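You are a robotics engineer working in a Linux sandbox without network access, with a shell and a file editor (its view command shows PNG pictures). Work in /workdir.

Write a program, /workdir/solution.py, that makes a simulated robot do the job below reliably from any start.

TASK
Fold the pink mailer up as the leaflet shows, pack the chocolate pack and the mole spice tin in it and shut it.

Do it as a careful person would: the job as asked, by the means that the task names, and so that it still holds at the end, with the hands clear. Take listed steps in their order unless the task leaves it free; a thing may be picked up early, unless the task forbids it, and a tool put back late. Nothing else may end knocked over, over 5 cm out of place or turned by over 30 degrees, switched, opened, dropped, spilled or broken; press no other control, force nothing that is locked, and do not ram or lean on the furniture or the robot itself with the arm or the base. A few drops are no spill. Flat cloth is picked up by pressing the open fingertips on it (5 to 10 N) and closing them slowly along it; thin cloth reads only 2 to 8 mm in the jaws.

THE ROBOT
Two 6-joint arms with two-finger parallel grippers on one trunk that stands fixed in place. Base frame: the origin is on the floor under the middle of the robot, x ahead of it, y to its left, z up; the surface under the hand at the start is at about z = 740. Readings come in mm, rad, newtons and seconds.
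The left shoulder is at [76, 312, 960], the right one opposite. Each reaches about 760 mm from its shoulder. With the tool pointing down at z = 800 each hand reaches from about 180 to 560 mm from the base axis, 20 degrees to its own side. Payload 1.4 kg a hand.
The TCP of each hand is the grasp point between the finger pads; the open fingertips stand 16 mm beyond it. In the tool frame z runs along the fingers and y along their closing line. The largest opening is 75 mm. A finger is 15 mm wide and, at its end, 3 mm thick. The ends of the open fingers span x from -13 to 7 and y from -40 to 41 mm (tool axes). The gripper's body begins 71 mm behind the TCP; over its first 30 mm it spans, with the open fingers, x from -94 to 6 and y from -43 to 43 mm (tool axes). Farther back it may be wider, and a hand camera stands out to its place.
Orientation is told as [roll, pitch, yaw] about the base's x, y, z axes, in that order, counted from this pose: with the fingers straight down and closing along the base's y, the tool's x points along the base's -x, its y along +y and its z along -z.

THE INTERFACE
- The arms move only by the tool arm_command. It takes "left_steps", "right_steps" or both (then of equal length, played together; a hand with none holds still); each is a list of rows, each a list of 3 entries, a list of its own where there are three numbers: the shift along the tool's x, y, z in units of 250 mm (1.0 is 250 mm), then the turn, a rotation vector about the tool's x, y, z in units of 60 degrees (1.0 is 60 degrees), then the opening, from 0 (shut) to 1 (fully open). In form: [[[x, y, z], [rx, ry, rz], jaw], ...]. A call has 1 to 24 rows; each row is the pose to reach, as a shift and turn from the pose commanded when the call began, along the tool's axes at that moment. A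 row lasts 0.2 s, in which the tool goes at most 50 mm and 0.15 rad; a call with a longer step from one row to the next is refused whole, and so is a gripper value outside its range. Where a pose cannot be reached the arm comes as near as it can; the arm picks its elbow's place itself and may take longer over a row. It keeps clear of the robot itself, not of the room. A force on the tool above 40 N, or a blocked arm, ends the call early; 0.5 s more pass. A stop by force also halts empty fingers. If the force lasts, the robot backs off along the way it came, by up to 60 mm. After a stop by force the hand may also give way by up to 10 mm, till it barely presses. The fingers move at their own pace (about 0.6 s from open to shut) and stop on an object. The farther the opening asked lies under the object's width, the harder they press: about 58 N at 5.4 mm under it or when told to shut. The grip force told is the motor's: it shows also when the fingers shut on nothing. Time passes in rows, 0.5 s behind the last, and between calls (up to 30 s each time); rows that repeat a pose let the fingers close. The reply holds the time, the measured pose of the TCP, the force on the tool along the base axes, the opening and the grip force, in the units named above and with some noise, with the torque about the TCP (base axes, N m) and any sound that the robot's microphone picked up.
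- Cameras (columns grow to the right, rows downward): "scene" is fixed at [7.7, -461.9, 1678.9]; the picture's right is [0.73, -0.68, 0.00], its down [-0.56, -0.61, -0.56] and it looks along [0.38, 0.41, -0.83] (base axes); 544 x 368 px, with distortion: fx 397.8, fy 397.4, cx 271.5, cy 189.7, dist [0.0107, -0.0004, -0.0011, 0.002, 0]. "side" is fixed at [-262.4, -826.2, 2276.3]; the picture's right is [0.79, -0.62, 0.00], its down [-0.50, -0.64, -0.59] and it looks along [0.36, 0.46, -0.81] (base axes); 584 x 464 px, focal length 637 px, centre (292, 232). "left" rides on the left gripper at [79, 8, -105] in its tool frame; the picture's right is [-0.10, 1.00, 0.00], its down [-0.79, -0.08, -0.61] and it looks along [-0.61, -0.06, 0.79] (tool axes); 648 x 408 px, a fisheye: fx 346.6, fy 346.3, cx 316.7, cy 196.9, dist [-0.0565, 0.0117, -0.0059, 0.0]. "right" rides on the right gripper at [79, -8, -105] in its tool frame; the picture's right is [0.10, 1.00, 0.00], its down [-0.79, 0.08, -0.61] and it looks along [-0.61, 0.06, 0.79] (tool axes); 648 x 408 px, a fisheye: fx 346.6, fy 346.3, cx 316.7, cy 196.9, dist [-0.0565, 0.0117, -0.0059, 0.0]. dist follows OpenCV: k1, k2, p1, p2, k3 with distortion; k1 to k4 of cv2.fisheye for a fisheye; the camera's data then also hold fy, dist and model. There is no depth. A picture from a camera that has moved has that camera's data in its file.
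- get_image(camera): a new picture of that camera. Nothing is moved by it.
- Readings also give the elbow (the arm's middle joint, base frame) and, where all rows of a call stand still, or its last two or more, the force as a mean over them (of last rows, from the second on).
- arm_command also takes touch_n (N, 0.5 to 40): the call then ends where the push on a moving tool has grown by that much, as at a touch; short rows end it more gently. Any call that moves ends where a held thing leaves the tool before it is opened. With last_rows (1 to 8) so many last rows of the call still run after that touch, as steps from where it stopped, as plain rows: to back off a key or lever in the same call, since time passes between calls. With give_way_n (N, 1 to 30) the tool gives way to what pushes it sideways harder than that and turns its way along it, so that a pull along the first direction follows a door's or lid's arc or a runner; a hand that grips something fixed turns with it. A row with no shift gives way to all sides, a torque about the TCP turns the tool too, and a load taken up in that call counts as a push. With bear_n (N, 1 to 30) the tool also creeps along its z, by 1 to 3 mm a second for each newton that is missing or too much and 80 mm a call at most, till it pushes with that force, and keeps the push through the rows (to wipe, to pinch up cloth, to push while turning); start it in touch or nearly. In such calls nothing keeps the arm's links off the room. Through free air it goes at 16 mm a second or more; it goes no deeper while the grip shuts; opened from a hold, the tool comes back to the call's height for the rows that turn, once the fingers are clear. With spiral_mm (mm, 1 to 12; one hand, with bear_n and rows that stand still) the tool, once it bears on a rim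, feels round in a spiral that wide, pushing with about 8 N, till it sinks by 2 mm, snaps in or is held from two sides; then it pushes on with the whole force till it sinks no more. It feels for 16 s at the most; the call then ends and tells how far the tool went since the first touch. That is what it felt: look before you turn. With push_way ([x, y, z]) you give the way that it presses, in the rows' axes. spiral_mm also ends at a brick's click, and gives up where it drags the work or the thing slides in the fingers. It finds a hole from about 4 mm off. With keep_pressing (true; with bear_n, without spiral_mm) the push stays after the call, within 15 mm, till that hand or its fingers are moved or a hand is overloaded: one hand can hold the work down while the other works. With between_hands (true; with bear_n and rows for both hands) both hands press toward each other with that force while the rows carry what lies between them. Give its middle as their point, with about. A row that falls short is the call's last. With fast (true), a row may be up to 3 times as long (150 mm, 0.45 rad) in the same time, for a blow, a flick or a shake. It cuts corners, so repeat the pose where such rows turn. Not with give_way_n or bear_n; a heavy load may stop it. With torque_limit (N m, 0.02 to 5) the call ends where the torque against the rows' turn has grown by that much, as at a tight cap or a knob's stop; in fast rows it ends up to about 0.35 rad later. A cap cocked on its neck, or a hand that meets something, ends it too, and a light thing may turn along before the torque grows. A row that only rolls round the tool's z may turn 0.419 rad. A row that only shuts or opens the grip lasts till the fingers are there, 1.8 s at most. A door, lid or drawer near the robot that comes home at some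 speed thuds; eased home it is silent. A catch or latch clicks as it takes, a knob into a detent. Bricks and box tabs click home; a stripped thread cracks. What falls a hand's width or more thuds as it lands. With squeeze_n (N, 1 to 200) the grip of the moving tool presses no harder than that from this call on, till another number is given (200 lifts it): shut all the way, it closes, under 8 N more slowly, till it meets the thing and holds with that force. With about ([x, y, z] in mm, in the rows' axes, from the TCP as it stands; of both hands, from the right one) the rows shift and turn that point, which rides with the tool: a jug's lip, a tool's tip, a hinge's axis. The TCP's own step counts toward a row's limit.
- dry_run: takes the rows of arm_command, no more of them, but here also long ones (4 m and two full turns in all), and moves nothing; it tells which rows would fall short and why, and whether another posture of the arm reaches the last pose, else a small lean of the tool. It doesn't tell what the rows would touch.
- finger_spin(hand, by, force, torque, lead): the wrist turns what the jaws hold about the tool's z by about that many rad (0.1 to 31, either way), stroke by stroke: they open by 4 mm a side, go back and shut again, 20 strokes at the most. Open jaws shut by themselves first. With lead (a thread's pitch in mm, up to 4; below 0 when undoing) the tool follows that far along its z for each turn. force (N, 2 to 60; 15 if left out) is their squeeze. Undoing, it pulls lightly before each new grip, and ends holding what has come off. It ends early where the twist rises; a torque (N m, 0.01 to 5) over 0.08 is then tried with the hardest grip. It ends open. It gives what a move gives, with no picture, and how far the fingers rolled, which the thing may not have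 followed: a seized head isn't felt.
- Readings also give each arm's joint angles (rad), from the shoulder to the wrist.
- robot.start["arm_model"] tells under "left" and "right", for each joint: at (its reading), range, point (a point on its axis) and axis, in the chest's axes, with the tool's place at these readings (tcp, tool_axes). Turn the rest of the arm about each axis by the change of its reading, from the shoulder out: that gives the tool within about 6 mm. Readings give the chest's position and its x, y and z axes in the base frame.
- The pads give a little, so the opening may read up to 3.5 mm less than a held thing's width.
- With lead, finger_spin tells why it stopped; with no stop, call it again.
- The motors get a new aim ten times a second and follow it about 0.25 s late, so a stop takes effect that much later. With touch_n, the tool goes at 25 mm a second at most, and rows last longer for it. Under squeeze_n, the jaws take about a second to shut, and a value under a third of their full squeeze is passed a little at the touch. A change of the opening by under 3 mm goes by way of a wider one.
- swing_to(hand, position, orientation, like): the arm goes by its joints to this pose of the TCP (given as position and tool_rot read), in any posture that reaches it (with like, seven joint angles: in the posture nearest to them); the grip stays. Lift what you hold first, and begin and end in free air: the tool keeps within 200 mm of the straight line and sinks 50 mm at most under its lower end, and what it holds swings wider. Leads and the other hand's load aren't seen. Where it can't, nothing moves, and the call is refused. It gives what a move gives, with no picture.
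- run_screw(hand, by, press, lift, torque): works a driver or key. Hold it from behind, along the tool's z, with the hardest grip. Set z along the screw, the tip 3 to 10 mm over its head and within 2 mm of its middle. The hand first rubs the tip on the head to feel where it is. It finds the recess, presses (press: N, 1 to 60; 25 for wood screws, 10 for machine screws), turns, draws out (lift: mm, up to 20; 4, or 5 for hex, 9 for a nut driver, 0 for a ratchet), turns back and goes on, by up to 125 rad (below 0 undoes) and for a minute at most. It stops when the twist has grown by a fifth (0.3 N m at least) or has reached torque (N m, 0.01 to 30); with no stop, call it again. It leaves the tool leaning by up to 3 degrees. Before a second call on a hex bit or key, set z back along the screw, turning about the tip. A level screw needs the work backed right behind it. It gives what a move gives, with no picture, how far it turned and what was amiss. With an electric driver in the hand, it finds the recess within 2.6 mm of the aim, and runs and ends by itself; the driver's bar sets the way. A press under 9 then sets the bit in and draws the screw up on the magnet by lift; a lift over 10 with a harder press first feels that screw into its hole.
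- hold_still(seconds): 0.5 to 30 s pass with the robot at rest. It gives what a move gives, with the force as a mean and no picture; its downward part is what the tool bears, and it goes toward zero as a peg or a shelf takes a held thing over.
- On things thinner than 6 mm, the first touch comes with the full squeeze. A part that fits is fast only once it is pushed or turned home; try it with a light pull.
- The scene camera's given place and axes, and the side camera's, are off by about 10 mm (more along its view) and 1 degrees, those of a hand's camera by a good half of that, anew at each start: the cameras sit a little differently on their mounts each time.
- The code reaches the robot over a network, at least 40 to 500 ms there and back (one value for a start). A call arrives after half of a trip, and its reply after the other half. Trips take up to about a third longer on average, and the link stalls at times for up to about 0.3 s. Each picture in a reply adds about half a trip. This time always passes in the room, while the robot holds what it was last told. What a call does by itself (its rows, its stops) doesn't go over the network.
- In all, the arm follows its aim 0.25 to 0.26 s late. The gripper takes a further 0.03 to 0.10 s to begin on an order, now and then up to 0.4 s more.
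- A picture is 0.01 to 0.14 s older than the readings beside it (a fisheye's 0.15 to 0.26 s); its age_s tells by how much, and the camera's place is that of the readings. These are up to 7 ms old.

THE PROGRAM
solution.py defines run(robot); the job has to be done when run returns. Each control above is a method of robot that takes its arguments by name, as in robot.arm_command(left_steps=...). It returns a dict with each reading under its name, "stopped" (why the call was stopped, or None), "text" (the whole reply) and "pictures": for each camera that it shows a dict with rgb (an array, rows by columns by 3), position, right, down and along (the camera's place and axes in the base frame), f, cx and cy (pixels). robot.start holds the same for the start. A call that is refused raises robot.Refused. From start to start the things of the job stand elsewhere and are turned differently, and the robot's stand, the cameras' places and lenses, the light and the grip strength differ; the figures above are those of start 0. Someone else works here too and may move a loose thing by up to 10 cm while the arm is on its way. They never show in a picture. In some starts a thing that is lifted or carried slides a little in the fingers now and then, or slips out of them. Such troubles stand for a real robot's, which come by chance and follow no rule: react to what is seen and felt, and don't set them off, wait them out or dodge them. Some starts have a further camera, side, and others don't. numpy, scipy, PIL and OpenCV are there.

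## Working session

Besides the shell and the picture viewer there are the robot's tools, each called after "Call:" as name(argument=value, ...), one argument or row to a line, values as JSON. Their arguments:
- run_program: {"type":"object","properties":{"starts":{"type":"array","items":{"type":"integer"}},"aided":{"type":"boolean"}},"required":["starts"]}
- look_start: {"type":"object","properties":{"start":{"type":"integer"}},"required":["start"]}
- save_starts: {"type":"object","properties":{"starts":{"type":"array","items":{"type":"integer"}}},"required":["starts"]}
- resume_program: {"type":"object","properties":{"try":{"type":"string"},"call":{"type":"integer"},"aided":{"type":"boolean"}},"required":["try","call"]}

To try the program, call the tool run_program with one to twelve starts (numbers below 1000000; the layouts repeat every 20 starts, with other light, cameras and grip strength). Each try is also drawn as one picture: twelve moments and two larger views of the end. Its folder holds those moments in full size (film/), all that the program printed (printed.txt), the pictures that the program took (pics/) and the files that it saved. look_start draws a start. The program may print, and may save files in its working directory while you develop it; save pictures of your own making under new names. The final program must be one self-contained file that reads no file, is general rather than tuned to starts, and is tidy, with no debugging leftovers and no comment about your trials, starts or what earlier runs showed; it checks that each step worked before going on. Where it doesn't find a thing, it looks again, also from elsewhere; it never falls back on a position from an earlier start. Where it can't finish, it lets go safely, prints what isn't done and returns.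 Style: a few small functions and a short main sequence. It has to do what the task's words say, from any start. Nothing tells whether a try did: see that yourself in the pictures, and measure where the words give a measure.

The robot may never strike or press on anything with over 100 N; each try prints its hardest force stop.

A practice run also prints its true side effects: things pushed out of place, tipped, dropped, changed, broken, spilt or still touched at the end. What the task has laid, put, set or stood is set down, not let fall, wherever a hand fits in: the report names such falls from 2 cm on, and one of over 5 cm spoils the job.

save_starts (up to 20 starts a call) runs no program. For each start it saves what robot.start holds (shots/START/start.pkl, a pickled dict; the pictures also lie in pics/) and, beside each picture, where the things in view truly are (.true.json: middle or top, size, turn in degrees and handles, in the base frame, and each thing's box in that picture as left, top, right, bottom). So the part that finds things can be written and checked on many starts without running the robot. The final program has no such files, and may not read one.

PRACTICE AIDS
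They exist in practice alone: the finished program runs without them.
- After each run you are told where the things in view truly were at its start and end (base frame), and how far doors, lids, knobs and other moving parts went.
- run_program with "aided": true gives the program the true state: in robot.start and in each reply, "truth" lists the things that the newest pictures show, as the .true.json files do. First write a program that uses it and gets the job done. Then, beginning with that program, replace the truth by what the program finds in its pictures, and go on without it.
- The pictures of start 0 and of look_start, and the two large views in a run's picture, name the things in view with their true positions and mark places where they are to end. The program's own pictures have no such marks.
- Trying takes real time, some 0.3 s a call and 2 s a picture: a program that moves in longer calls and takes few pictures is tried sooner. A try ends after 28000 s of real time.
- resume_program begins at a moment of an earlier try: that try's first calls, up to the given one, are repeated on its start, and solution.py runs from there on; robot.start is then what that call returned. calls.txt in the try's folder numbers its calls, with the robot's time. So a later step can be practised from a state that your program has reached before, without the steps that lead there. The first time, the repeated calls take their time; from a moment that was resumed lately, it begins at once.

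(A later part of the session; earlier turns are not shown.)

```bash
cd /workdir; cat src/e_folds.py src/f_things.py src/z_main.py
```

```text
# ---------------------------------------------------------------- the tray

BACK = Crease((51.5, 68, 1.5), U, Z, 12)
FRONT = Crease((-51.5, 70, 1.5), -U, Z, 13)
BACK_KEYS = [(14, 100, 6, -78, 70, 0.3), (45, 100, 6, -85, 72, 0.3), (75, 95, 6, -95, 72, 0.3),
             (100, 90, 6, -99, 70, 0.3), (125, 87, 6, -100, 68, 0.3), (145, 85, 6, -100, 66, 0.3)]
FRONT_KEYS = [(4, 48, 2, -62, 66, 0.3, 75), (25, 49, 2, -62, 66, 0.5, 75), (50, 50, 4, -62, 66, 0.6, 75),
              (75, 50, 6, -60, 64, 0.5, 55), (100, 50, 7, -58, 58, 0.3, 35), (125, 50, 5, -56, 52, 0.1, 20),
              (148, 50, 4, -55, 50, 0, 10)]
ON_BASE = (-5, 25), tool(-90, 22, forward=25)


def raise_ear(hand, u, heading, top):
    """Bends a flat ear up a little, so that a finger can get under its wall."""
    ear = Crease((u, 80, 1.5), V, Z, 0)
    scoop(hand, tool(heading, 60), [ear.point(angle, 47) for angle in np.linspace(0, top, 8)])
    hand.to((u, 140, 30), step=8).go()


def start_back_wall(hand, _):
    holder = hand.other
    hold(holder, (0, 5), tool(-90, 20, 0), 25)
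    if hand.cell.box["left back ear"] < 9:
        raise_ear(hand, 82, -90, 40)
    way = rot(-80 * Z) @ U
    slide_under(hand, vec(94, 72, 3.2), tool(-80, 68), way)
    fold(hand, Crease((51.5, 74, 1.5), U, Z, 13), [(5, 42, 2, -80, 68, 0, 75)], (5, 62, 18), dwell=1, step=4)
    hand.by(15 * Z - 75 * way, step=20).by(50 * Z).go()
    release(holder)


def swing_back_wall(hand, top, dwell):
    """The shut fingers go behind the lid from the side and swing it up with the back wall."""
    rest = hand.cell.box["back"]
    first = max(14, rest - 24)
    p, R = key_pose(BACK, BACK_KEYS, first)
    hand.loosen().to((40, 220, 110), tool(-80, 65), 0).to(p + 100 * V - 20 * U + 15 * Z, R).to(p + 80 * V - 14 * U)
    hand.to(p, step=20).go()
    fold(hand, BACK, BACK_KEYS, (first, top, 62), rest, dwell)
    hand.to((105, 170, 105), tool(-82, 70)).to((40, 225, 110)).go()


def fold_back_wall(hand, more):
    holder = hand.other
    hold(holder, (-22, -10), tool(0, 51, -90), 24, height=35)
    swing_back_wall(hand, 146 + more, 6)
    release(holder, 40)
    holder.to((-25, 110, 80), tool(-90, 30, 0)).go()


def swing_front_wall(hand, top, dwell):
    """The shut fingers go behind the raised front wall and swing it on."""
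    rest, keys = hand.cell.box["front"], [(*key[:4], min(key[4], 62), key[5]) for key in FRONT_KEYS]
    first = max(12, rest - 28)
    p, R = key_pose(FRONT, keys, first)
    hand.loosen().to((-90, 190, 90), R, 0).to(p + 85 * V).to(p, step=20).go()
    fold(hand, FRONT, keys, (first, top, 60), rest, dwell)
    hand.to((-90, 170, 65)).by(20 * V + 30 * Z).go()


def fold_front_wall(hand, more):
    cell, holder, top = hand.cell, hand.other, 149 + more
    hold(holder, (18, -10), tool(-90, 35, 0, 6), 22)
    if cell.box["front"] > 25:
        swing_front_wall(hand, top, 5)
    else:
        if max(cell.box["left front ear"], cell.box["front"]) < 9:
            raise_ear(hand, -78, -98, 38)
        slide_under(hand, vec(-99, 70, 3.2), tool(-62, 66), -V)
        fold(hand, FRONT, FRONT_KEYS, (4, top, 65), cell.box["front"], 5, step=5)
        hand.to((-90, 160, 60), jaw=0).by(20 * V + 30 * Z).go()
    release(holder)


def fold_ear(hand, end, top):
    """Folds the front ear (end -1) or the back ear (end 1) in."""
    crease = Crease((end * 52.5, 85, 15), V, -end * U, 3.6)
    keys = [(-20, 34, 11, -72, 55), (50, 34, 7, -72, 55), (100, 34, 4, -72, 55), (150, 34, 5, -72, 52)]
    if end > 0:
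        keys = [(-20, 34, 7, -95, 55), (50, 34, 6, -95, 55), (100, 34, 4, -85, 55), (150, 34, 5, -62, 55)]
    p, R = key_pose(crease, keys, -20)
    p = p + 6 * end * U
    hand.loosen().to(p + 50 * V + 40 * Z, R, 0).to(p).go()
    fold(hand, crease, keys, (-20, top, 75), step=8)
    hand.by(45 * V + 20 * Z).to((0, 190, 55)).go()


def fold_ears(hand, more):
    ears = {hand.name + " front ear": -1, hand.name + " back ear": 1}
    hold(hand.other, *ON_BASE, 20, height=85)
    for name, end in ears.items():
        if hand.cell.box[name] < 82:
            fold_ear(hand, end, 150 + 2 * more)
    release(hand.other, 90)


def right_walls(hand, more):
    """Sets the front and back walls upright again, so that the ears' corners let the side roll over."""
    box = hand.cell.box
    hold(hand.other, *ON_BASE, 20, height=85)
    if box["back"] < 84:
        swing_back_wall(hand, 98 + more, 1)
    if box["front"] < 86:
        swing_front_wall(hand, 100 + more, 1)
    release(hand.other, 90)


def inner_wall_point(outer, top, radius):
    """A point on the inner wall, with the outer wall at one angle and the two top creases together at another."""
    side = Crease((0, 88.2, 1.5), V, Z, 0)
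    return side.point(outer, 63.1) + 6.8 * side.way(outer + top / 2) + radius * side.way(outer + top)


def start_side(hand, _):
    hold(hand.other, *ON_BASE, 22, height=85)
    angles = [0, 1.5, 3, 5, 10, 15, 21, 27, 33, 40]
    scoop(hand, tool(-90, 60), [inner_wall_point(angle, 1.1 * angle, 56) - 25 * U for angle in angles])
    hand.to((-25, 235, 50), step=20).by(15 * V + 40 * Z).go()
    release(hand.other, 90)


def roll_side(hand, _):
    """The upper finger rolls the inner wall over the ears while the lower one backs the outer wall.
    Then they shut round both walls and slide down till the tab clicks into its slot."""
    def reach(*keys):
        for v, z, lean, jaw, push_v, push_z in keys:
            hand.to((-15, v, z), tool(-90, lean, forward=25), jaw, (0, push_v, push_z), step=9, turn=4.6)

    hold(hand.other, *ON_BASE, 22, height=85)
    hand.loosen().to((-15, 250, 70), tool(-90, 60, forward=18), 0).to((-15, 245, 26)).to((-15, 190, 16), step=15).go()
    hand.finger = -1
    reach((159, 74, 56, 0, -3, 1), (113, 96, 48, 0, -4, -1), (85, 95, 46, 66, -3, -3), (60, 80, 44, 43, -2, -4))
    hand.go(chunk=3).other.share = 0
    reach((54, 70, 40, 48, 0, -5), (54, 60, 38, 47, 0, -7), (58, 44, 24, 36, 3, -5), (65, 27, 6, 26, 3, -3))
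    hand.go(chunk=3).loosen()
    reach((79, 24, 0, 23, 0, 0))
    hand.go()
    reach((82, 26.5, 0, 17, 0, 0), (84, 29, 0, 12.5, 0, 0), (85, 31, 0, 8.3, 0, 0), (85, 32, 0, 8.3, 0, 0))
    hand.go()
    try:
        hand.to((-15, 85, 28), push=-18 * Z).to((-15, 85, 14), step=3).go()
    except Setback:  # the walls have come home hard
        hand.stay()
    hand.to(hand.at(), push=NONE).to(jaw=30).wait(1).to((-40, 85, 85)).go()
    release(hand.other, 90)


def seat_side(hand, _):
    hold_rim(hand)
    release(hand, 110)


# ---------------------------------------------------------------- the lid

LID = Crease((53, 0, 64.5), U, Z, 0)
LID_LENGTH = 99.6


def fold_wing(hand, more):
    """The other hand pinches the lid from above while this one folds its wing."""
    holder, upright = hand.other, rot(-7 * V)

    def on_lid(v, height):
        return vec(59, 0, 64) + upright @ vec(0, v, height)

    p = on_lid(-10, 96)
    holder.loosen().to((30, 200, 172), tool(-90, 25, 0, 7), 75).to((72, 130, 172)).to((72, -2, 172))
    holder.to(p + 20 * U, step=15).to(p, jaw=0, step=8).wait(2).go()
    crease = Crease(on_lid(76.7, 58), V, upright @ -U, 5.5)
    keys = [(-20, 42, 10, -86, 62), (50, 42, 6, -86, 62), (100, 42, 4, -76, 65), (145, 42, 4, -55, 65)]
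    start, R = key_pose(crease, keys, -20)
    hand.loosen().to((40, 200, 130), R, 0).to(start + 45 * V + 10 * Z).to(start).go()
    fold(hand, crease, keys, (-20, 145 + 2 * more, 70), step=8)
    hand.by(70 * V + 20 * Z).go()
    holder.to(jaw=50).wait(1).by((8, 8, 16)).to((60, 130, 172)).to((30, 200, 170)).go()


def fold_flap(hand, _):
    """Pinches the flap and turns it forward. It must stay springy, since it holds the lid shut."""
    def pose(lid, flap):
        return LID.point(lid, LID_LENGTH) + 25 * LID.way(lid + flap) + vec(3, 15, 0), tool(-90, 35, 0, lid + flap - 90)

    cell, holder, top = hand.cell, hand.other, 85
    hold_rim(holder)
    p, R = pose(90, 0)
    hand.loosen().to((50, 200, 190), R, 60).to(p + 60 * V + 10 * Z).to(p, step=15).to(jaw=0).wait(3).go()
    for flap in np.linspace(0, top, 18)[1:]:
        lid = 90 - min(6, flap / 7)
        hand.to(*pose(lid, flap), push=0.106 * springback(flap) * LID.way(lid - 90))
    hand.go(chunk=6)
    cell.dwell(3)
    for flap in np.linspace(top, 40, 8)[1:]:
        hand.relax().to(*pose(86, flap), push=NONE)
    hand.to(jaw=40).wait(1).by(-50 * hand.aim().R[:, 2]).by((10, 30, 30), jaw=0).go()
    release(holder, 110)


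def fork(lid, flap, gap, on_lid, on_flap):
    """The pose, opening and push with which one fingertip bears on the lid and one on the flap."""
    outside_lid, outside_flap = LID.way(lid - 90), LID.way(lid + flap - 90)
    first = LID.point(lid, LID_LENGTH - 25, 1.5)
    span = LID.point(lid, LID_LENGTH) + 40 * LID.way(lid + flap) + (1.5 + gap) * outside_flap - first
    along = vec(0, -sin(50), -cos(50))
    span[1] = -span @ along / along[1]
    R = np.c_[np.cross(along, unit(span)), -unit(span), along]
    if R[:, 0] @ (outside_lid + outside_flap) > 0:
        R = R @ rot(180 * Z)
    push = -on_lid * outside_lid - on_flap * outside_flap
    return first + span / 2 + 30 * V - 4 * R[:, 0], R, min(norm(span), 75), push


def shut_lid(hand, _):
    """Swings the lid down, tucks the flap in behind the front wall and presses the lid home."""
    cell, holder = hand.cell, hand.other
    hold_rim(holder)
    p, R, jaw, _ = fork(82, 35, 3, 0, 0)
    hand.loosen().to(p + (8, 90, 30), R, jaw).to(p + 8 * U, step=20).to(p).go()
    for keys in ([(100, 38, 3, 3, 0)], [(115, 50, 0, 2, 1), (125, 75, 0, 1, 5)], [(133, 100, 0, 3, 8), (140, 110, 0, 4, 8)],
                 [(147, 110, 0, 4, 8), (156, 106, 0, 4, 8)], [(158, 90, 0, 4, 3), (162, 70, 2, 5, 0)],
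                 [(170, 40, 6, 8, 0)], [(176, 15, 8, 10, 0), (181, 0, 8, 14, 0)]):
        for key in keys:
            hand.to(*fork(*key), step=6, turn=5.7)
        hand.go().correct()
    cell.dwell(4)
    hand.relax().to(push=NONE).by(15 * Z, step=3).by((0, 100, 80)).go()
    release(holder, 110)


# ---------------------------------------------------------------- the things to be packed

THINGS = CHOCOLATE, TIN
FLOORS = {CHOCOLATE: CARD, TIN: CARD + HEIGHT}  # the tin goes on top of the chocolate
SEARCH_VIEWS = [((440, 270, 190), tool(0, 0, 0)), ((330, 290, 200), tool(0, -10, 0)), ((470, 390, 180), tool(10, 10, 0)),
                ((400, 120, 230), tool(-20, 0, 0)), ((260, 220, 220), tool(-30, -15, 0))]
ORIGIN = 0, 0, 0


def seek(hand, thing):
    """Looks for a thing on the table, from one place after the other."""
    for view in SEARCH_VIEWS:
        hand.loosen().glide(*hand.placed(ORIGIN, *view), 75).wait(2).go()
        place = find_thing(hand.cell.picture(hand), thing)
        if place is not None:
            hand.cell.things[thing] = place
            return place
    raise Setback(f"the {thing.name} is not to be seen")


def grip_for(hand, thing, place):
    """The turn and lean, and if need be the tilt across, with which the arm reaches a thing best."""
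    def poses(turn, lean, tilt):
        p, R = hand.placed((*place[:2], turn), 6 * Z, rot(tilt * U) @ tool(0, lean, 0))
        return (p, R), (p + 50 * Z - 25 * R[:, 2] * (1, 1, 0), R)

    def ease(grip):
        try:
            joints = [hand.joints_for(*pose, 0, hand.arm.home) for pose in poses(*grip)]
        except Setback:
            return -np.inf
        room = (hand.arm.true_pose(joints[1]) @ hand.arm.mount)[0, 3] - 190  # between the camera and the trunk
        return min(15, room, *map(hand.arm.margin, joints)) - grip[1] / 20 - abs(grip[2]) / 2 - abs(grip[0] - outward) / 50

    outward = np.degrees(np.arctan2(*(place[:2] - hand.arm.points[0][:2])[::-1]))
    if thing is TIN:
        grips = [(outward + turn, lean, 0) for turn in (0, -35, 35, -70, 70) for lean in (28, 36, 44)]
    else:
        turn = outward + (place[2] - outward + 90) % 180 - 90
        grips = [(turn, lean, tilt) for lean in (20, 28, 36, 44) for tilt in (0, -8, 8, -16, 16, -24, 24)]
    grip = max(grips, key=ease)
    return *poses(*grip), grip[1]


def check_grip(hand, thing):
    if abs(hand.opening() - thing.width) > 7:
        raise Setback(f"the {thing.name} is not in the hand")


def pick(hand, thing, place):
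    """Takes a thing by its sides, once a look from close by shows it under the hand. Gives the lean."""
    for _ in range(4):
        (p, R), (above, _), lean = grip_for(hand, thing, place)
        hand.loosen().glide(above, R, 75).wait(2).go()
        seen = find_thing(hand.cell.picture(hand), thing)
        seen = seek(hand, thing) if seen is None else seen
        turned = abs((seen[2] - place[2] + 90) % 180 - 90) * (thing is CHOCOLATE)
        place, moved = seen, norm(seen[:2] - place[:2])
        if moved < 15 and turned < 10:
            p = hand.placed(place, 6 * Z, R)[0]
            hand.settle(p + 24 * Z, (2.5, 2.5, 2.5), step=12).to(p, step=6).go()
            hand.to(jaw=0).wait(6).go(squeeze_n=25)
            check_grip(hand, thing)
            return lean
    raise Setback(f"the {thing.name} does not keep its place")


def put(hand, thing, p, height):
    """Sets the held thing down at p from a height, lets go and rises again."""
    check_grip(hand, thing)
    hand.settle(vec(*p[:2], height), (2, 2, 5), step=25).to(p + 16 * Z, step=10).go()
    try:
        hand.to(p + 5 * Z, step=2).go(touch_n=12)
    except Setback:  # it stands
        hand.halt()
    check_grip(hand, thing)
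    hand.to(jaw=thing.width + 8).wait(2).go(squeeze_n=200)
    hand.to((*p[:2], max(height, 50)), step=15).go()


def in_the_way(thing, place):
    """Whether a thing lies where the blank or the hands will pass."""
    corners = cv2.boxPoints((tuple(place[:2]), (thing.length, thing.width), place[2] * (thing.length > thing.width)))
    x, y = corners.T * [[1], [np.sign(thing.spot[1])]]
    return y.min() < 350 and x.min() < 495 or y.min() < abs(thing.spot[1]) - 42 and x.min() < 610


def park(hand, thing):
    lean = pick(hand, thing, hand.cell.things[thing])
    p, R = hand.placed((*thing.spot, 0), NONE, tool(0, lean, 0))
    hand.loosen().by(20 * Z, step=10).to(p + 26 * Z, R, step=25).go()
    put(hand, thing, p, 26)
    seek(hand, thing)


def lies_in_tray(hand, thing):
    for v in (45, 25):
        hand.loosen().to((-25, v, 125), jaw=30).to(R=tool(-90, 12, 0)).wait(2).go()
        place = find_thing(hand.cell.picture(hand), thing, FLOORS[thing])
        if place is not None and norm(place[:2] - hand.cell.box.place[:2]) < 30:
            return True
    return False


def pack(hand, thing):
    """Puts a thing in the middle of the tray, clear of the flap and the wings, and says whether it is there."""
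    lean = pick(hand, thing, seek(hand, thing))
    p, R = (vec(-3, 0, FLOORS[thing]), tool(-90, lean, 0)) if thing is CHOCOLATE else (vec(0, 0, FLOORS[thing]), tool(0, lean, 0))
    hand.loosen().by(25 * Z, step=10).to((-5, 215, 35), R, step=25).go()
    check_grip(hand, thing)
    hand.to((-5, 170, 92), step=20).to((*p[:2], 92), step=25).go()
    put(hand, thing, p, 92)
    hand.cell.things.pop(thing)
    return lies_in_tray(hand, thing)


# ---------------------------------------------------------------- the job

def attempt(cell, action, *hopes):
    """Runs an action, backs off if it goes wrong, and looks at what has come of it."""
    outcome = None
    try:
        outcome = action()
    except Setback:
        cell.back_off()
    cell.look(*hopes)
    return outcome


def make_room(cell, x, within=(12, 18, 5)):
    """Clears the things out of the way and brings the mailer to where the hands can work on it."""
    for _ in range(8):
        blocking = [thing for thing, place in cell.things.items() if in_the_way(thing, place)]
        if blocking:
            hand = getattr(cell, blocking[0].side)
            attempt(cell, lambda: park(hand, blocking[0]))
        elif (np.abs(cell.box.place - (x, 0, 0)) > within).any():
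            attempt(cell, lambda: drag(cell, vec(x, 0, 0)))
        else:
            return
    raise Unfinished("the mailer could not be brought into place")


def ensure(hand, step, what, goals, x=430, tries=4):
    """Repeats a step, ever more firmly, till it is seen to have worked. The goals give, for each
    crease that it moves, the least angle that will do and the angle to expect."""
    cell = hand.cell
    for count in range(tries + 1):
        if all(cell.box[name] >= least for name, (least, _) in goals.items()):
            return
        if count < tries:
            make_room(cell, x)
            attempt(cell, lambda: step(hand, 3 * count), {name: hope for name, (_, hope) in goals.items()})
    raise Unfinished(f"could not {what}")


def prepare(cell):
    find_blank(cell)
    calibrate(cell, HIGH_VIEWS)
    for thing in THINGS:
        seek(getattr(cell, thing.side), thing)
    make_room(cell, 340)
    calibrate(cell, LOW_VIEWS)
    cell.look()


def fold_walls(cell):
    ensure(cell.left, start_back_wall, "lift the back wall", {"back": (18, 26), "left back ear": (-90, 14)}, x=340)
    ensure(cell.left, fold_back_wall, "fold the back wall up", {"back": (76, 84)}, x=385)
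    ensure(cell.left, fold_front_wall, "fold the front wall up", {"front": (78, 85), "left front ear": (-90, 5)})


def fold_all_ears(cell):
    for hand in cell.hands:
        ears = {f"{hand.name} {end} ear": (80, 90) for end in ("front", "back")}
        ensure(hand, fold_ears, f"fold the {hand.name} ears in", ears)


def fold_side(hand):
    outer, rim, inner = (f"{hand.name} {panel}" for panel in ("outer", "rim", "inner"))
    ensure(hand.cell.left, right_walls, "set the walls upright", {"back": (81, 84), "front": (83, 86)})
    ensure(hand, start_side, f"lift the {hand.name} side", {outer: (5, 10), rim: (10, 21)})
    ensure(hand, roll_side, f"roll the {hand.name} side over", {outer: (80, 90), rim: (70, 84), inner: (80, 96)})
    attempt(hand.cell, lambda: seat_side(hand, 0), {rim: 92, inner: 87})


def pack_things(cell):
    for thing in THINGS:
        for _ in range(5):
            if attempt(cell, lambda: pack(getattr(cell, thing.side), thing)):
                break
        else:
            raise Unfinished(f"could not pack the {thing.name}")


def close_lid(cell):
    for hand in cell.hands:
        ensure(hand, fold_wing, f"fold the {hand.name} wing", {hand.name + " wing": (86, 93)})
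    ensure(cell.left, fold_flap, "fold the flap", {"flap": (25, 40)})
    ensure(cell.left, shut_lid, "shut the lid", {"lid": (84, 90), "flap": (60, 88), "back": (0, 90)})


def run(robot):
    cell = Cell(robot)
    try:
        prepare(cell)
        fold_walls(cell)
        fold_all_ears(cell)
        for hand in cell.hands:
            fold_side(hand)
        pack_things(cell)
        close_lid(cell)
    except (Unfinished, Setback) as why:
        cell.back_off()
        print("Not done:", why)
```

```bash
cd /workdir; cat dev/harness.py solution.py build.sh; cat dev/mock2.py
```

```text
"""dev wrapper round prog.py: logs every call with the truth, keeps pictures and states"""
import sys,pickle,time,traceback,os
sys.path.insert(0,'/workdir')
import numpy as np, prog
from prog import *
F=lambda v,n=0:','.join(f'{x+1e-9:.{n}f}' for x in v).replace('-0,','0,')
NAMES={'front':'front wall','back':'back wall','lid':'lid','flap':'tuck flap'}
for s_ in ('left','right'):
    for a_,b_ in (('front ear','front ear'),('back ear','back ear'),('wing','lid wing'),('outer','outer wall'),('rim','wall top'),('inner','inner wall')): NAMES[s_+' '+a_]=s_+' '+b_
SHORT={n:(''.join(w[0] for w in t.split()).upper() if ' ' in t else t) for n,t in NAMES.items()}
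class Log:
    def __init__(s): s.out=open('out.txt','w'); s.truth={}; s.shown={}; s.calls=0; s.pics=[]; s.t0=time.time(); s.cpu0=time.process_time(); s.t=0; s.gauge=None; s.cell=None; s.cheat=False
    def say(s,*a): print(*a,file=s.out,flush=True)
    def note(s,r):
        s.seen={t['name'].replace('pink mailer ',''):t for t in r.get('truth',[])}; s.truth.update(s.seen); s.t=r.get('t',s.t)
    def true_place(s):
        m=s.truth.get('pink mailer')
        if m is None: return None
        P=on_table((*m['centre'][:2],m['yaw']+90))
        if s.gauge is not None: P=s.gauge@P
        return vec(P[0,3],P[1,3],np.degrees(np.arctan2(P[1,0],P[0,0])))
    def true_angles(s): return {n:s.truth[t]['now'] for n,t in NAMES.items() if t in s.truth}
    def changes(s):
        now={SHORT[n]:f'{a:.0f}'.replace('-0','0') for n,a in s.true_angles().items()}
        if s.true_place() is not None and s.cell is not None:
            P=inv(on_table(s.cell.box.place))@on_table(s.true_place()); now['box']=F([P[0,3],P[1,3],np.degrees(np.arctan2(P[1,0],P[0,0]))])+(f"/t{s.truth['pink mailer']['tilt']}" if s.truth['pink mailer']['tilt'] else '')
        for k,n in (('choc','chocolate pack'),('tin','mole spice tin')):
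            if n in s.truth: now[k]=F(s.truth[n]['centre'])
        o=' '.join(f'{k}={v}' for k,v in now.items() if s.shown.get(k,'0')!=v); s.shown.update(now); return o
    def where(s):
        st=[f.name for f in traceback.extract_stack() if f.filename.endswith('prog.py') and f.name not in('call','play','go','<lambda>','<listcomp>','<genexpr>','run','ensure')]
        return '>'.join(st[-2:])
    def mark(s,name):
        c=s.cell; robot,pics=c.robot,c.pictures; c.robot=None; c.pictures=[]; c.reply={k:v for k,v in c.reply.items() if k!='pictures'}
        pickle.dump(dict(cell=c,calls=s.calls,truth=s.truth,gauge=s.gauge),open(f'{s.calls}.state','wb')); c.robot=robot; c.pictures=pics
        s.say(f'MARK {name} call={s.calls} t={s.t:.0f} real={time.time()-s.t0:.0f} cpu={time.process_time()-s.cpu0:.0f}')
log=None
def wrap(owner,name):
    def deco(f):
        old=getattr(owner,name); setattr(owner,name,lambda *a,**k:f(old,*a,**k))
    return deco
@wrap(Cell,'call')
def _(old,c,control,**kw):
    try: r=old(c,control,**kw)
    except Setback as e: log.calls+=1; log.say('REFUSED',control,str(e)[:300]); raise
    log.calls+=1; log.note(r); log.cell=c
    extra=[l[:170] for l in r['text'].split('\n') if not l.startswith(('t:','left_','right_','chest','left joints','right joints','stops so far','taken'))]
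    if extra: log.say('  EXTRA',extra)
    if control=='get_image':
        d={k:v for k,v in r['pictures'][kw['camera']].items() if k!='rgb'}; d['png']=cv2.imencode('.png',r['pictures'][kw['camera']]['rgb'])[1]
        log.pics.append(dict(cam=kw['camera'],data=d,reply={k:v for k,v in c.reply.items() if k!='pictures'},where=log.where(),call=log.calls,place=log.true_place(),angles=log.true_angles(),box=c.box.state.copy(),
            items={n:log.truth.get(n) for n in('chocolate pack','mole spice tin')},cal={h.name:(h.arm.errors.copy(),h.arm.mount.copy()) for h in c.hands}))
    if control=='hold_still': log.say(' dwell',log.changes())
    return r
@wrap(Cell,'play')
def _(old,c,**kw):
    act=[h for h in c.hands if h.rows]; w=log.where()
    try: old(c,**kw)
    finally:
        o=[]
        for h in act:
            a=h.aim(); p,R=h.local(h.joints(),h.opening()); f=np.array(c.reply[h.name+'_wrist_force'])@h.box_frame()[:3,:3]
            o.append(f"{h.name[0]} {F(p,1)} e {F(a.p+h.bias-p)} r{norm(turn_of(a.R.T@R)):.0f} F {F(f)} j{h.opening():.0f}"+(f" b {F(h.bias)}" if h.bias.any() else ''))
        for h in c.hands:
            f=norm(c.reply[h.name+'_wrist_force'])
            if h not in act and f>30: o.append(f'({h.name[0]} F{f:.0f})')
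        log.say(f'{log.calls} {w}:',' | '.join(o),log.changes())
@wrap(prog,'refine')
def _(old,pictures,box,spread,*a,**k):
    r=old(pictures,box,spread,*a,**k); log.quality=r[2]; log.fit=r[0]
    if not np.any(spread): log.say(f'  sight {pictures[0].hand.name[0]} q={r[2]:.2f} box {F(box.place)} cam {F(shift_between(pictures[0].pose,r[1][0]),1)}')
    return r
@wrap(Cell,'measure')
def _(old,c,*a,**k):
    t=time.process_time(); ok=old(c,*a,**k); b=log.fit; T=log.true_angles(); tp=log.true_place()
    log.say(f'  SEE q={log.quality:.2f} cpu={time.process_time()-t:.1f} at {F(b.place,1)}',f'err {F(b.place-tp,1)}' if tp is not None else '',' '.join(f'{SHORT[n]}={b[n]:.0f}'+(f'({b[n]-T[n]:+.0f})' if n in T and abs(b[n]-T[n])>=1.5 else '') for n in NAMES if abs(b[n])>2 or abs(T.get(n,0))>2))
    if log.cheat and tp is not None and (not ok or np.abs(b.place-tp).max()>3 or max(abs(b[n]-T[n]) for n in T)>6):
        c.box=Box(np.r_[tp,b.state[3:]]).folded(T); log.say('  CHEAT'); return True
    return ok
@wrap(prog,'calibrate')
def _(old,c,views):
    old(c,views); m=fit_arms(c); log.gauge=None; tp=log.true_place()
    log.say('  CAL miss',F(m,1),'place',F(c.box.place,1),'true',tp)
    for h in c.hands: log.say('  ',h.name,F(h.arm.errors,1),'mount',F(shift_between(h.arm.told_mount,h.arm.mount),1))
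    if tp is not None: log.gauge=on_table(c.box.place)@inv(on_table(tp))
@wrap(prog,'attempt')
def _(old,c,action,*hopes):
    n=[f for f in traceback.extract_stack() if f.filename.endswith('prog.py')][-1]
    fr=sys._getframe(2); log.mark(fr.f_locals.get('what',n.name)); return old(c,action,*hopes)
@wrap(Cell,'back_off')
def _(old,c):
    e=sys.exc_info()[1]; log.say('SETBACK',str(e)[:200],[f.name for f in traceback.extract_tb(e.__traceback__) if f.filename.endswith('prog.py')][1:6] if e else ''); old(c)
@wrap(prog,'find_thing')
def _(old,p,thing,floor=0):
    r=old(p,thing,floor); t=log.truth.get({'c':'chocolate pack','s':'mole spice tin'}[thing.name[0]])
    if 'note' not in log.where():
        tp=None if t is None else carried(np.eye(4) if log.gauge is None else log.gauge,vec(*t['centre']))
        log.say('  FIND',thing.name,None if r is None else F(r),'true',None if t is None else F([*tp,t['yaw'],t.get('tilt',0)]))
    return r
def session(robot,body,state=None,cheat=False):
    global log
    log=Log(); log.cheat=cheat; log.note(robot.start)
    try:
        if state:
            st=pickle.load(open('/workdir/runs/'+state+'.state','rb')); c=st['cell']; c.robot=robot; log.calls=st['calls']; log.truth={**st['truth'],**log.truth}; log.gauge=st['gauge']
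        else:
            pickle.dump({k:(v if k!='pictures' else {n:{a:b for a,b in p.items() if a!='rgb'} for n,p in v.items()}) for k,v in robot.start.items()},open('start.pkl','wb')); c=Cell(robot)
        log.cell=c; body(c)
    except Exception as e:
        log.say('END',repr(e),[f'{f.name}:{f.lineno}' for f in traceback.extract_tb(e.__traceback__)][1:])
    log.say(f'FIN t={log.t:.0f} real={time.time()-log.t0:.0f} cpu={time.process_time()-log.cpu0:.0f} clock={time.strftime("%H:%M:%S")}')
    pickle.dump(log.pics,open('pics.pkl','wb'))
def mark(name): log.mark(name)
import sys; sys.path.insert(0,'/workdir/dev')
from harness import *
import prog as P, harness as H
def touch(c):
    for h in c.hands:
        h.finger=1; p=vec(84,150,0); h.to(p+45*Z,tool(-90,60),75).to(p+12*Z).go(); h.settle(p+6*Z,(2,2,.6)); o=[]
        for z in (4,3,2,1,0,-1,-2,-4,-6):
            h.to(p+z*Z).go(); o.append(h.at()[2])
        H.log.say('  TOUCH',h.name,F(o,1)); h.to(p+45*Z).go(); h.loosen()
    c.rest()
def body(c):
    P.prepare(c); touch(c); P.fold_walls(c); P.fold_all_ears(c); mark('ears')
def run(robot): session(robot,body,cheat=True)
#!/bin/bash
cd /workdir; cat src/[a-z]_*.py > prog.py
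"""kinematic stand-in for prog.py: reach, row length, body limit, clearance and swept area"""
import sys,pickle,os,traceback; sys.path.insert(0,'/workdir'); sys.path.insert(0,'/workdir/dev')
import prog
from prog import *
from scipy.spatial import ConvexHull
from functools import lru_cache
np.set_printoptions(precision=1,suppress=True,linewidth=170)
def bx(x0,x1,y0,y1,z0,z1): return [(x,y,z) for x in (x0,x1) for y in (y0,y1) for z in (z0,z1)]
@lru_cache(None)
def parts(j):
    sec=lambda z,x0,t,s:[(x,s*(j/2+y),z) for x in (x0,7) for y in (0,t)]
    P={}
    for s,n in ((1,'+'),(-1,'-')):
        P['tip'+n]=sec(17,-8,2.5,s)+sec(-13,-22,6.3,s); P['fing'+n]=sec(-13,-22,6.3,s)+sec(-53,-62,23,s)+sec(-69,-66,23,s)
    P['rack']=bx(-66,6,-43,43,-71,-58); P['rail']=bx(-94,6,-43,43,-101,-71); P['motor']=bx(-76,-12,-32,32,-200,-101)
    P['cam']=bx(62,100,-26,26,-125,-90); P['stalk']=bx(0,80,-8,8,-125,-105)
    o={}
    for k,v in P.items():
        v=np.array(v,float); w=np.random.default_rng(0).dirichlet(np.ones(len(v))*.12,120)@v; o[k]=(v,ConvexHull(v).equations,np.r_[v,w])
    return o
FILL={}
for n,p in PANELS.items():
    lo,hi=p.corners.min(0),p.corners.max(0); g=[(x,y,1.5) for x in np.arange(lo[0],hi[0],6) for y in np.arange(lo[1],hi[1],6) if p.holds((x,y))]
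    FILL[n]=np.r_[p.points,p.points+3.5*p.ways*(np.arange(len(p.points))%1==0)[:,None]*0,g]
class Mock:
    class Refused(Exception): pass
    def __init__(s,start=0):
        s.start=pickle.load(open(f'/workdir/shots/{start}/start.pkl','rb')); s.last={k:v for k,v in s.start.items() if k!='pictures'}; s.last.update(text='',stopped=None)
        s.arm={h:Arm(s.start,h) for h in('left','right')}; s.cmd={h:read_pose(s.start,h) for h in s.arm}; s.q={h:s.arm[h].home for h in s.arm}; s.rows=0; s.calls=0; s.pics=0; s.cell=None; s.bad={}; s.low=[]
    def put(s,h,P,j):
        s.cmd[h]=P; s.q[h]=q=s.arm[h].solve(P,s.q[h]); qq=np.zeros(7); qq[JOINTS]=np.radians(q)
        s.last.update({h+'_position':P[:3,3].tolist(),h+'_tool_rot':Rotation.from_matrix(P[:3,:3]@FINGERS_DOWN).as_euler('xyz').tolist(),h+'_joint angles':qq.tolist(),h+'_opening':j})
    def arm_command(s,squeeze_n=None,touch_n=None,**kw):
        for h in s.arm:
            P0=s.cmd[h]
            for d,r,j in kw.get(h+'_steps',[]):
                P=P0@shifted(np.r_[np.array(d)*250,np.array(r)*60]); e=shift_between(s.cmd[h],P)
                if norm(e[:3])>50 or norm(e[3:])>8.59: raise s.Refused('row too long')
                s.put(h,P,j*75)
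        s.rows+=max(len(v) for v in kw.values())+3.5; s.calls+=1
        return dict(s.last)
    def swing_to(s,**k): return dict(s.last)
    def hold_still(s,seconds): s.rows+=seconds*5; return dict(s.last)
    def flag(s,w,k,v): s.bad.setdefault(w,{}); s.bad[w][k]=min(v,s.bad[w].get(k,1e9))
    def check(s,c):
        w='>'.join([f.name for f in traceback.extract_stack() if f.filename.endswith('prog.py') and f.name not in('play','go','<lambda>')][:3])
        fr=c.box.frames(); B=on_table(c.box.place); pts={n:carried(B@fr[n],FILL[n]) for n in PANELS}; N=max(len(h.rows) for h in c.hands)
        for i in range(N):
            T={}
            for h in c.hands:
                r=h.rows[i] if i<len(h.rows) else h.last; T[h]=(h.arm.true_pose(r.q),parts(int(r.jaw/3)*3),r)
            for h,(P,pp,r) in T.items():
                if i>=len(h.rows): continue
                m=np.minimum(r.q-h.arm.limits[0],h.arm.limits[1]-r.q); n=h.name[0]
                if m.min()<4: s.flag(w,f'{n}J{m.argmin()+1}',m.min())
                I=inv(P); Po,po,_=T[h.other]; other=carried(I@Po,np.concatenate([v[2] for v in po.values()])); loc={k:carried(I,v) for k,v in pts.items()}
                for k,(v,E,cloud) in pp.items():
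                    W=carried(P,cloud); s.low.append(W[W[:,2]<TABLE+25,:2]); sd=lambda X:(X@E[:,:3].T+E[:,3]).max(1).min()
                    if W[:,2].min()-TABLE<2 and k[:3]!='tip': s.flag(w,f'{n}{k}/table',W[:,2].min()-TABLE)
                    b=np.maximum(W[:,0]-170,W[:,2]-845).min()
                    if b<5: s.flag(w,f'{n}{k}/body',b)
                    far=(W[:,0]-(W[:,2]-TABLE)*.5).max()
                    if far>615: s.flag(w,f'{n}{k}/leaflet',625-far)
                    if sd(other)<8: s.flag(w,f'{n}{k}/other',sd(other))
                    if k[:3]=='tip': continue
                    for pn,X in loc.items():
                        if sd(X)<4: s.flag(w,f'{n}{k}/{pn}',sd(X)-1.5)
    def report(s,tag=''):
        print(f'== {tag} t={s.rows/5:.0f} calls={s.calls}')
        for w,d in s.bad.items(): print('  ',w,' '.join(f'{k}:{v:.0f}' for k,v in sorted(d.items(),key=lambda kv:kv[1])[:9]))
        s.bad={}
def make(start=0):
    m=Mock(start); c=Cell(m); old=Cell.play
    def play(**k): m.check(c); old(c,**k)
    c.play=play
    def measure(hands,hopes,*a):
        if hopes: c.box=c.box.folded(hopes[0])
        return True
    c.measure=measure; c.picture=lambda h:None
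    return m,c
```

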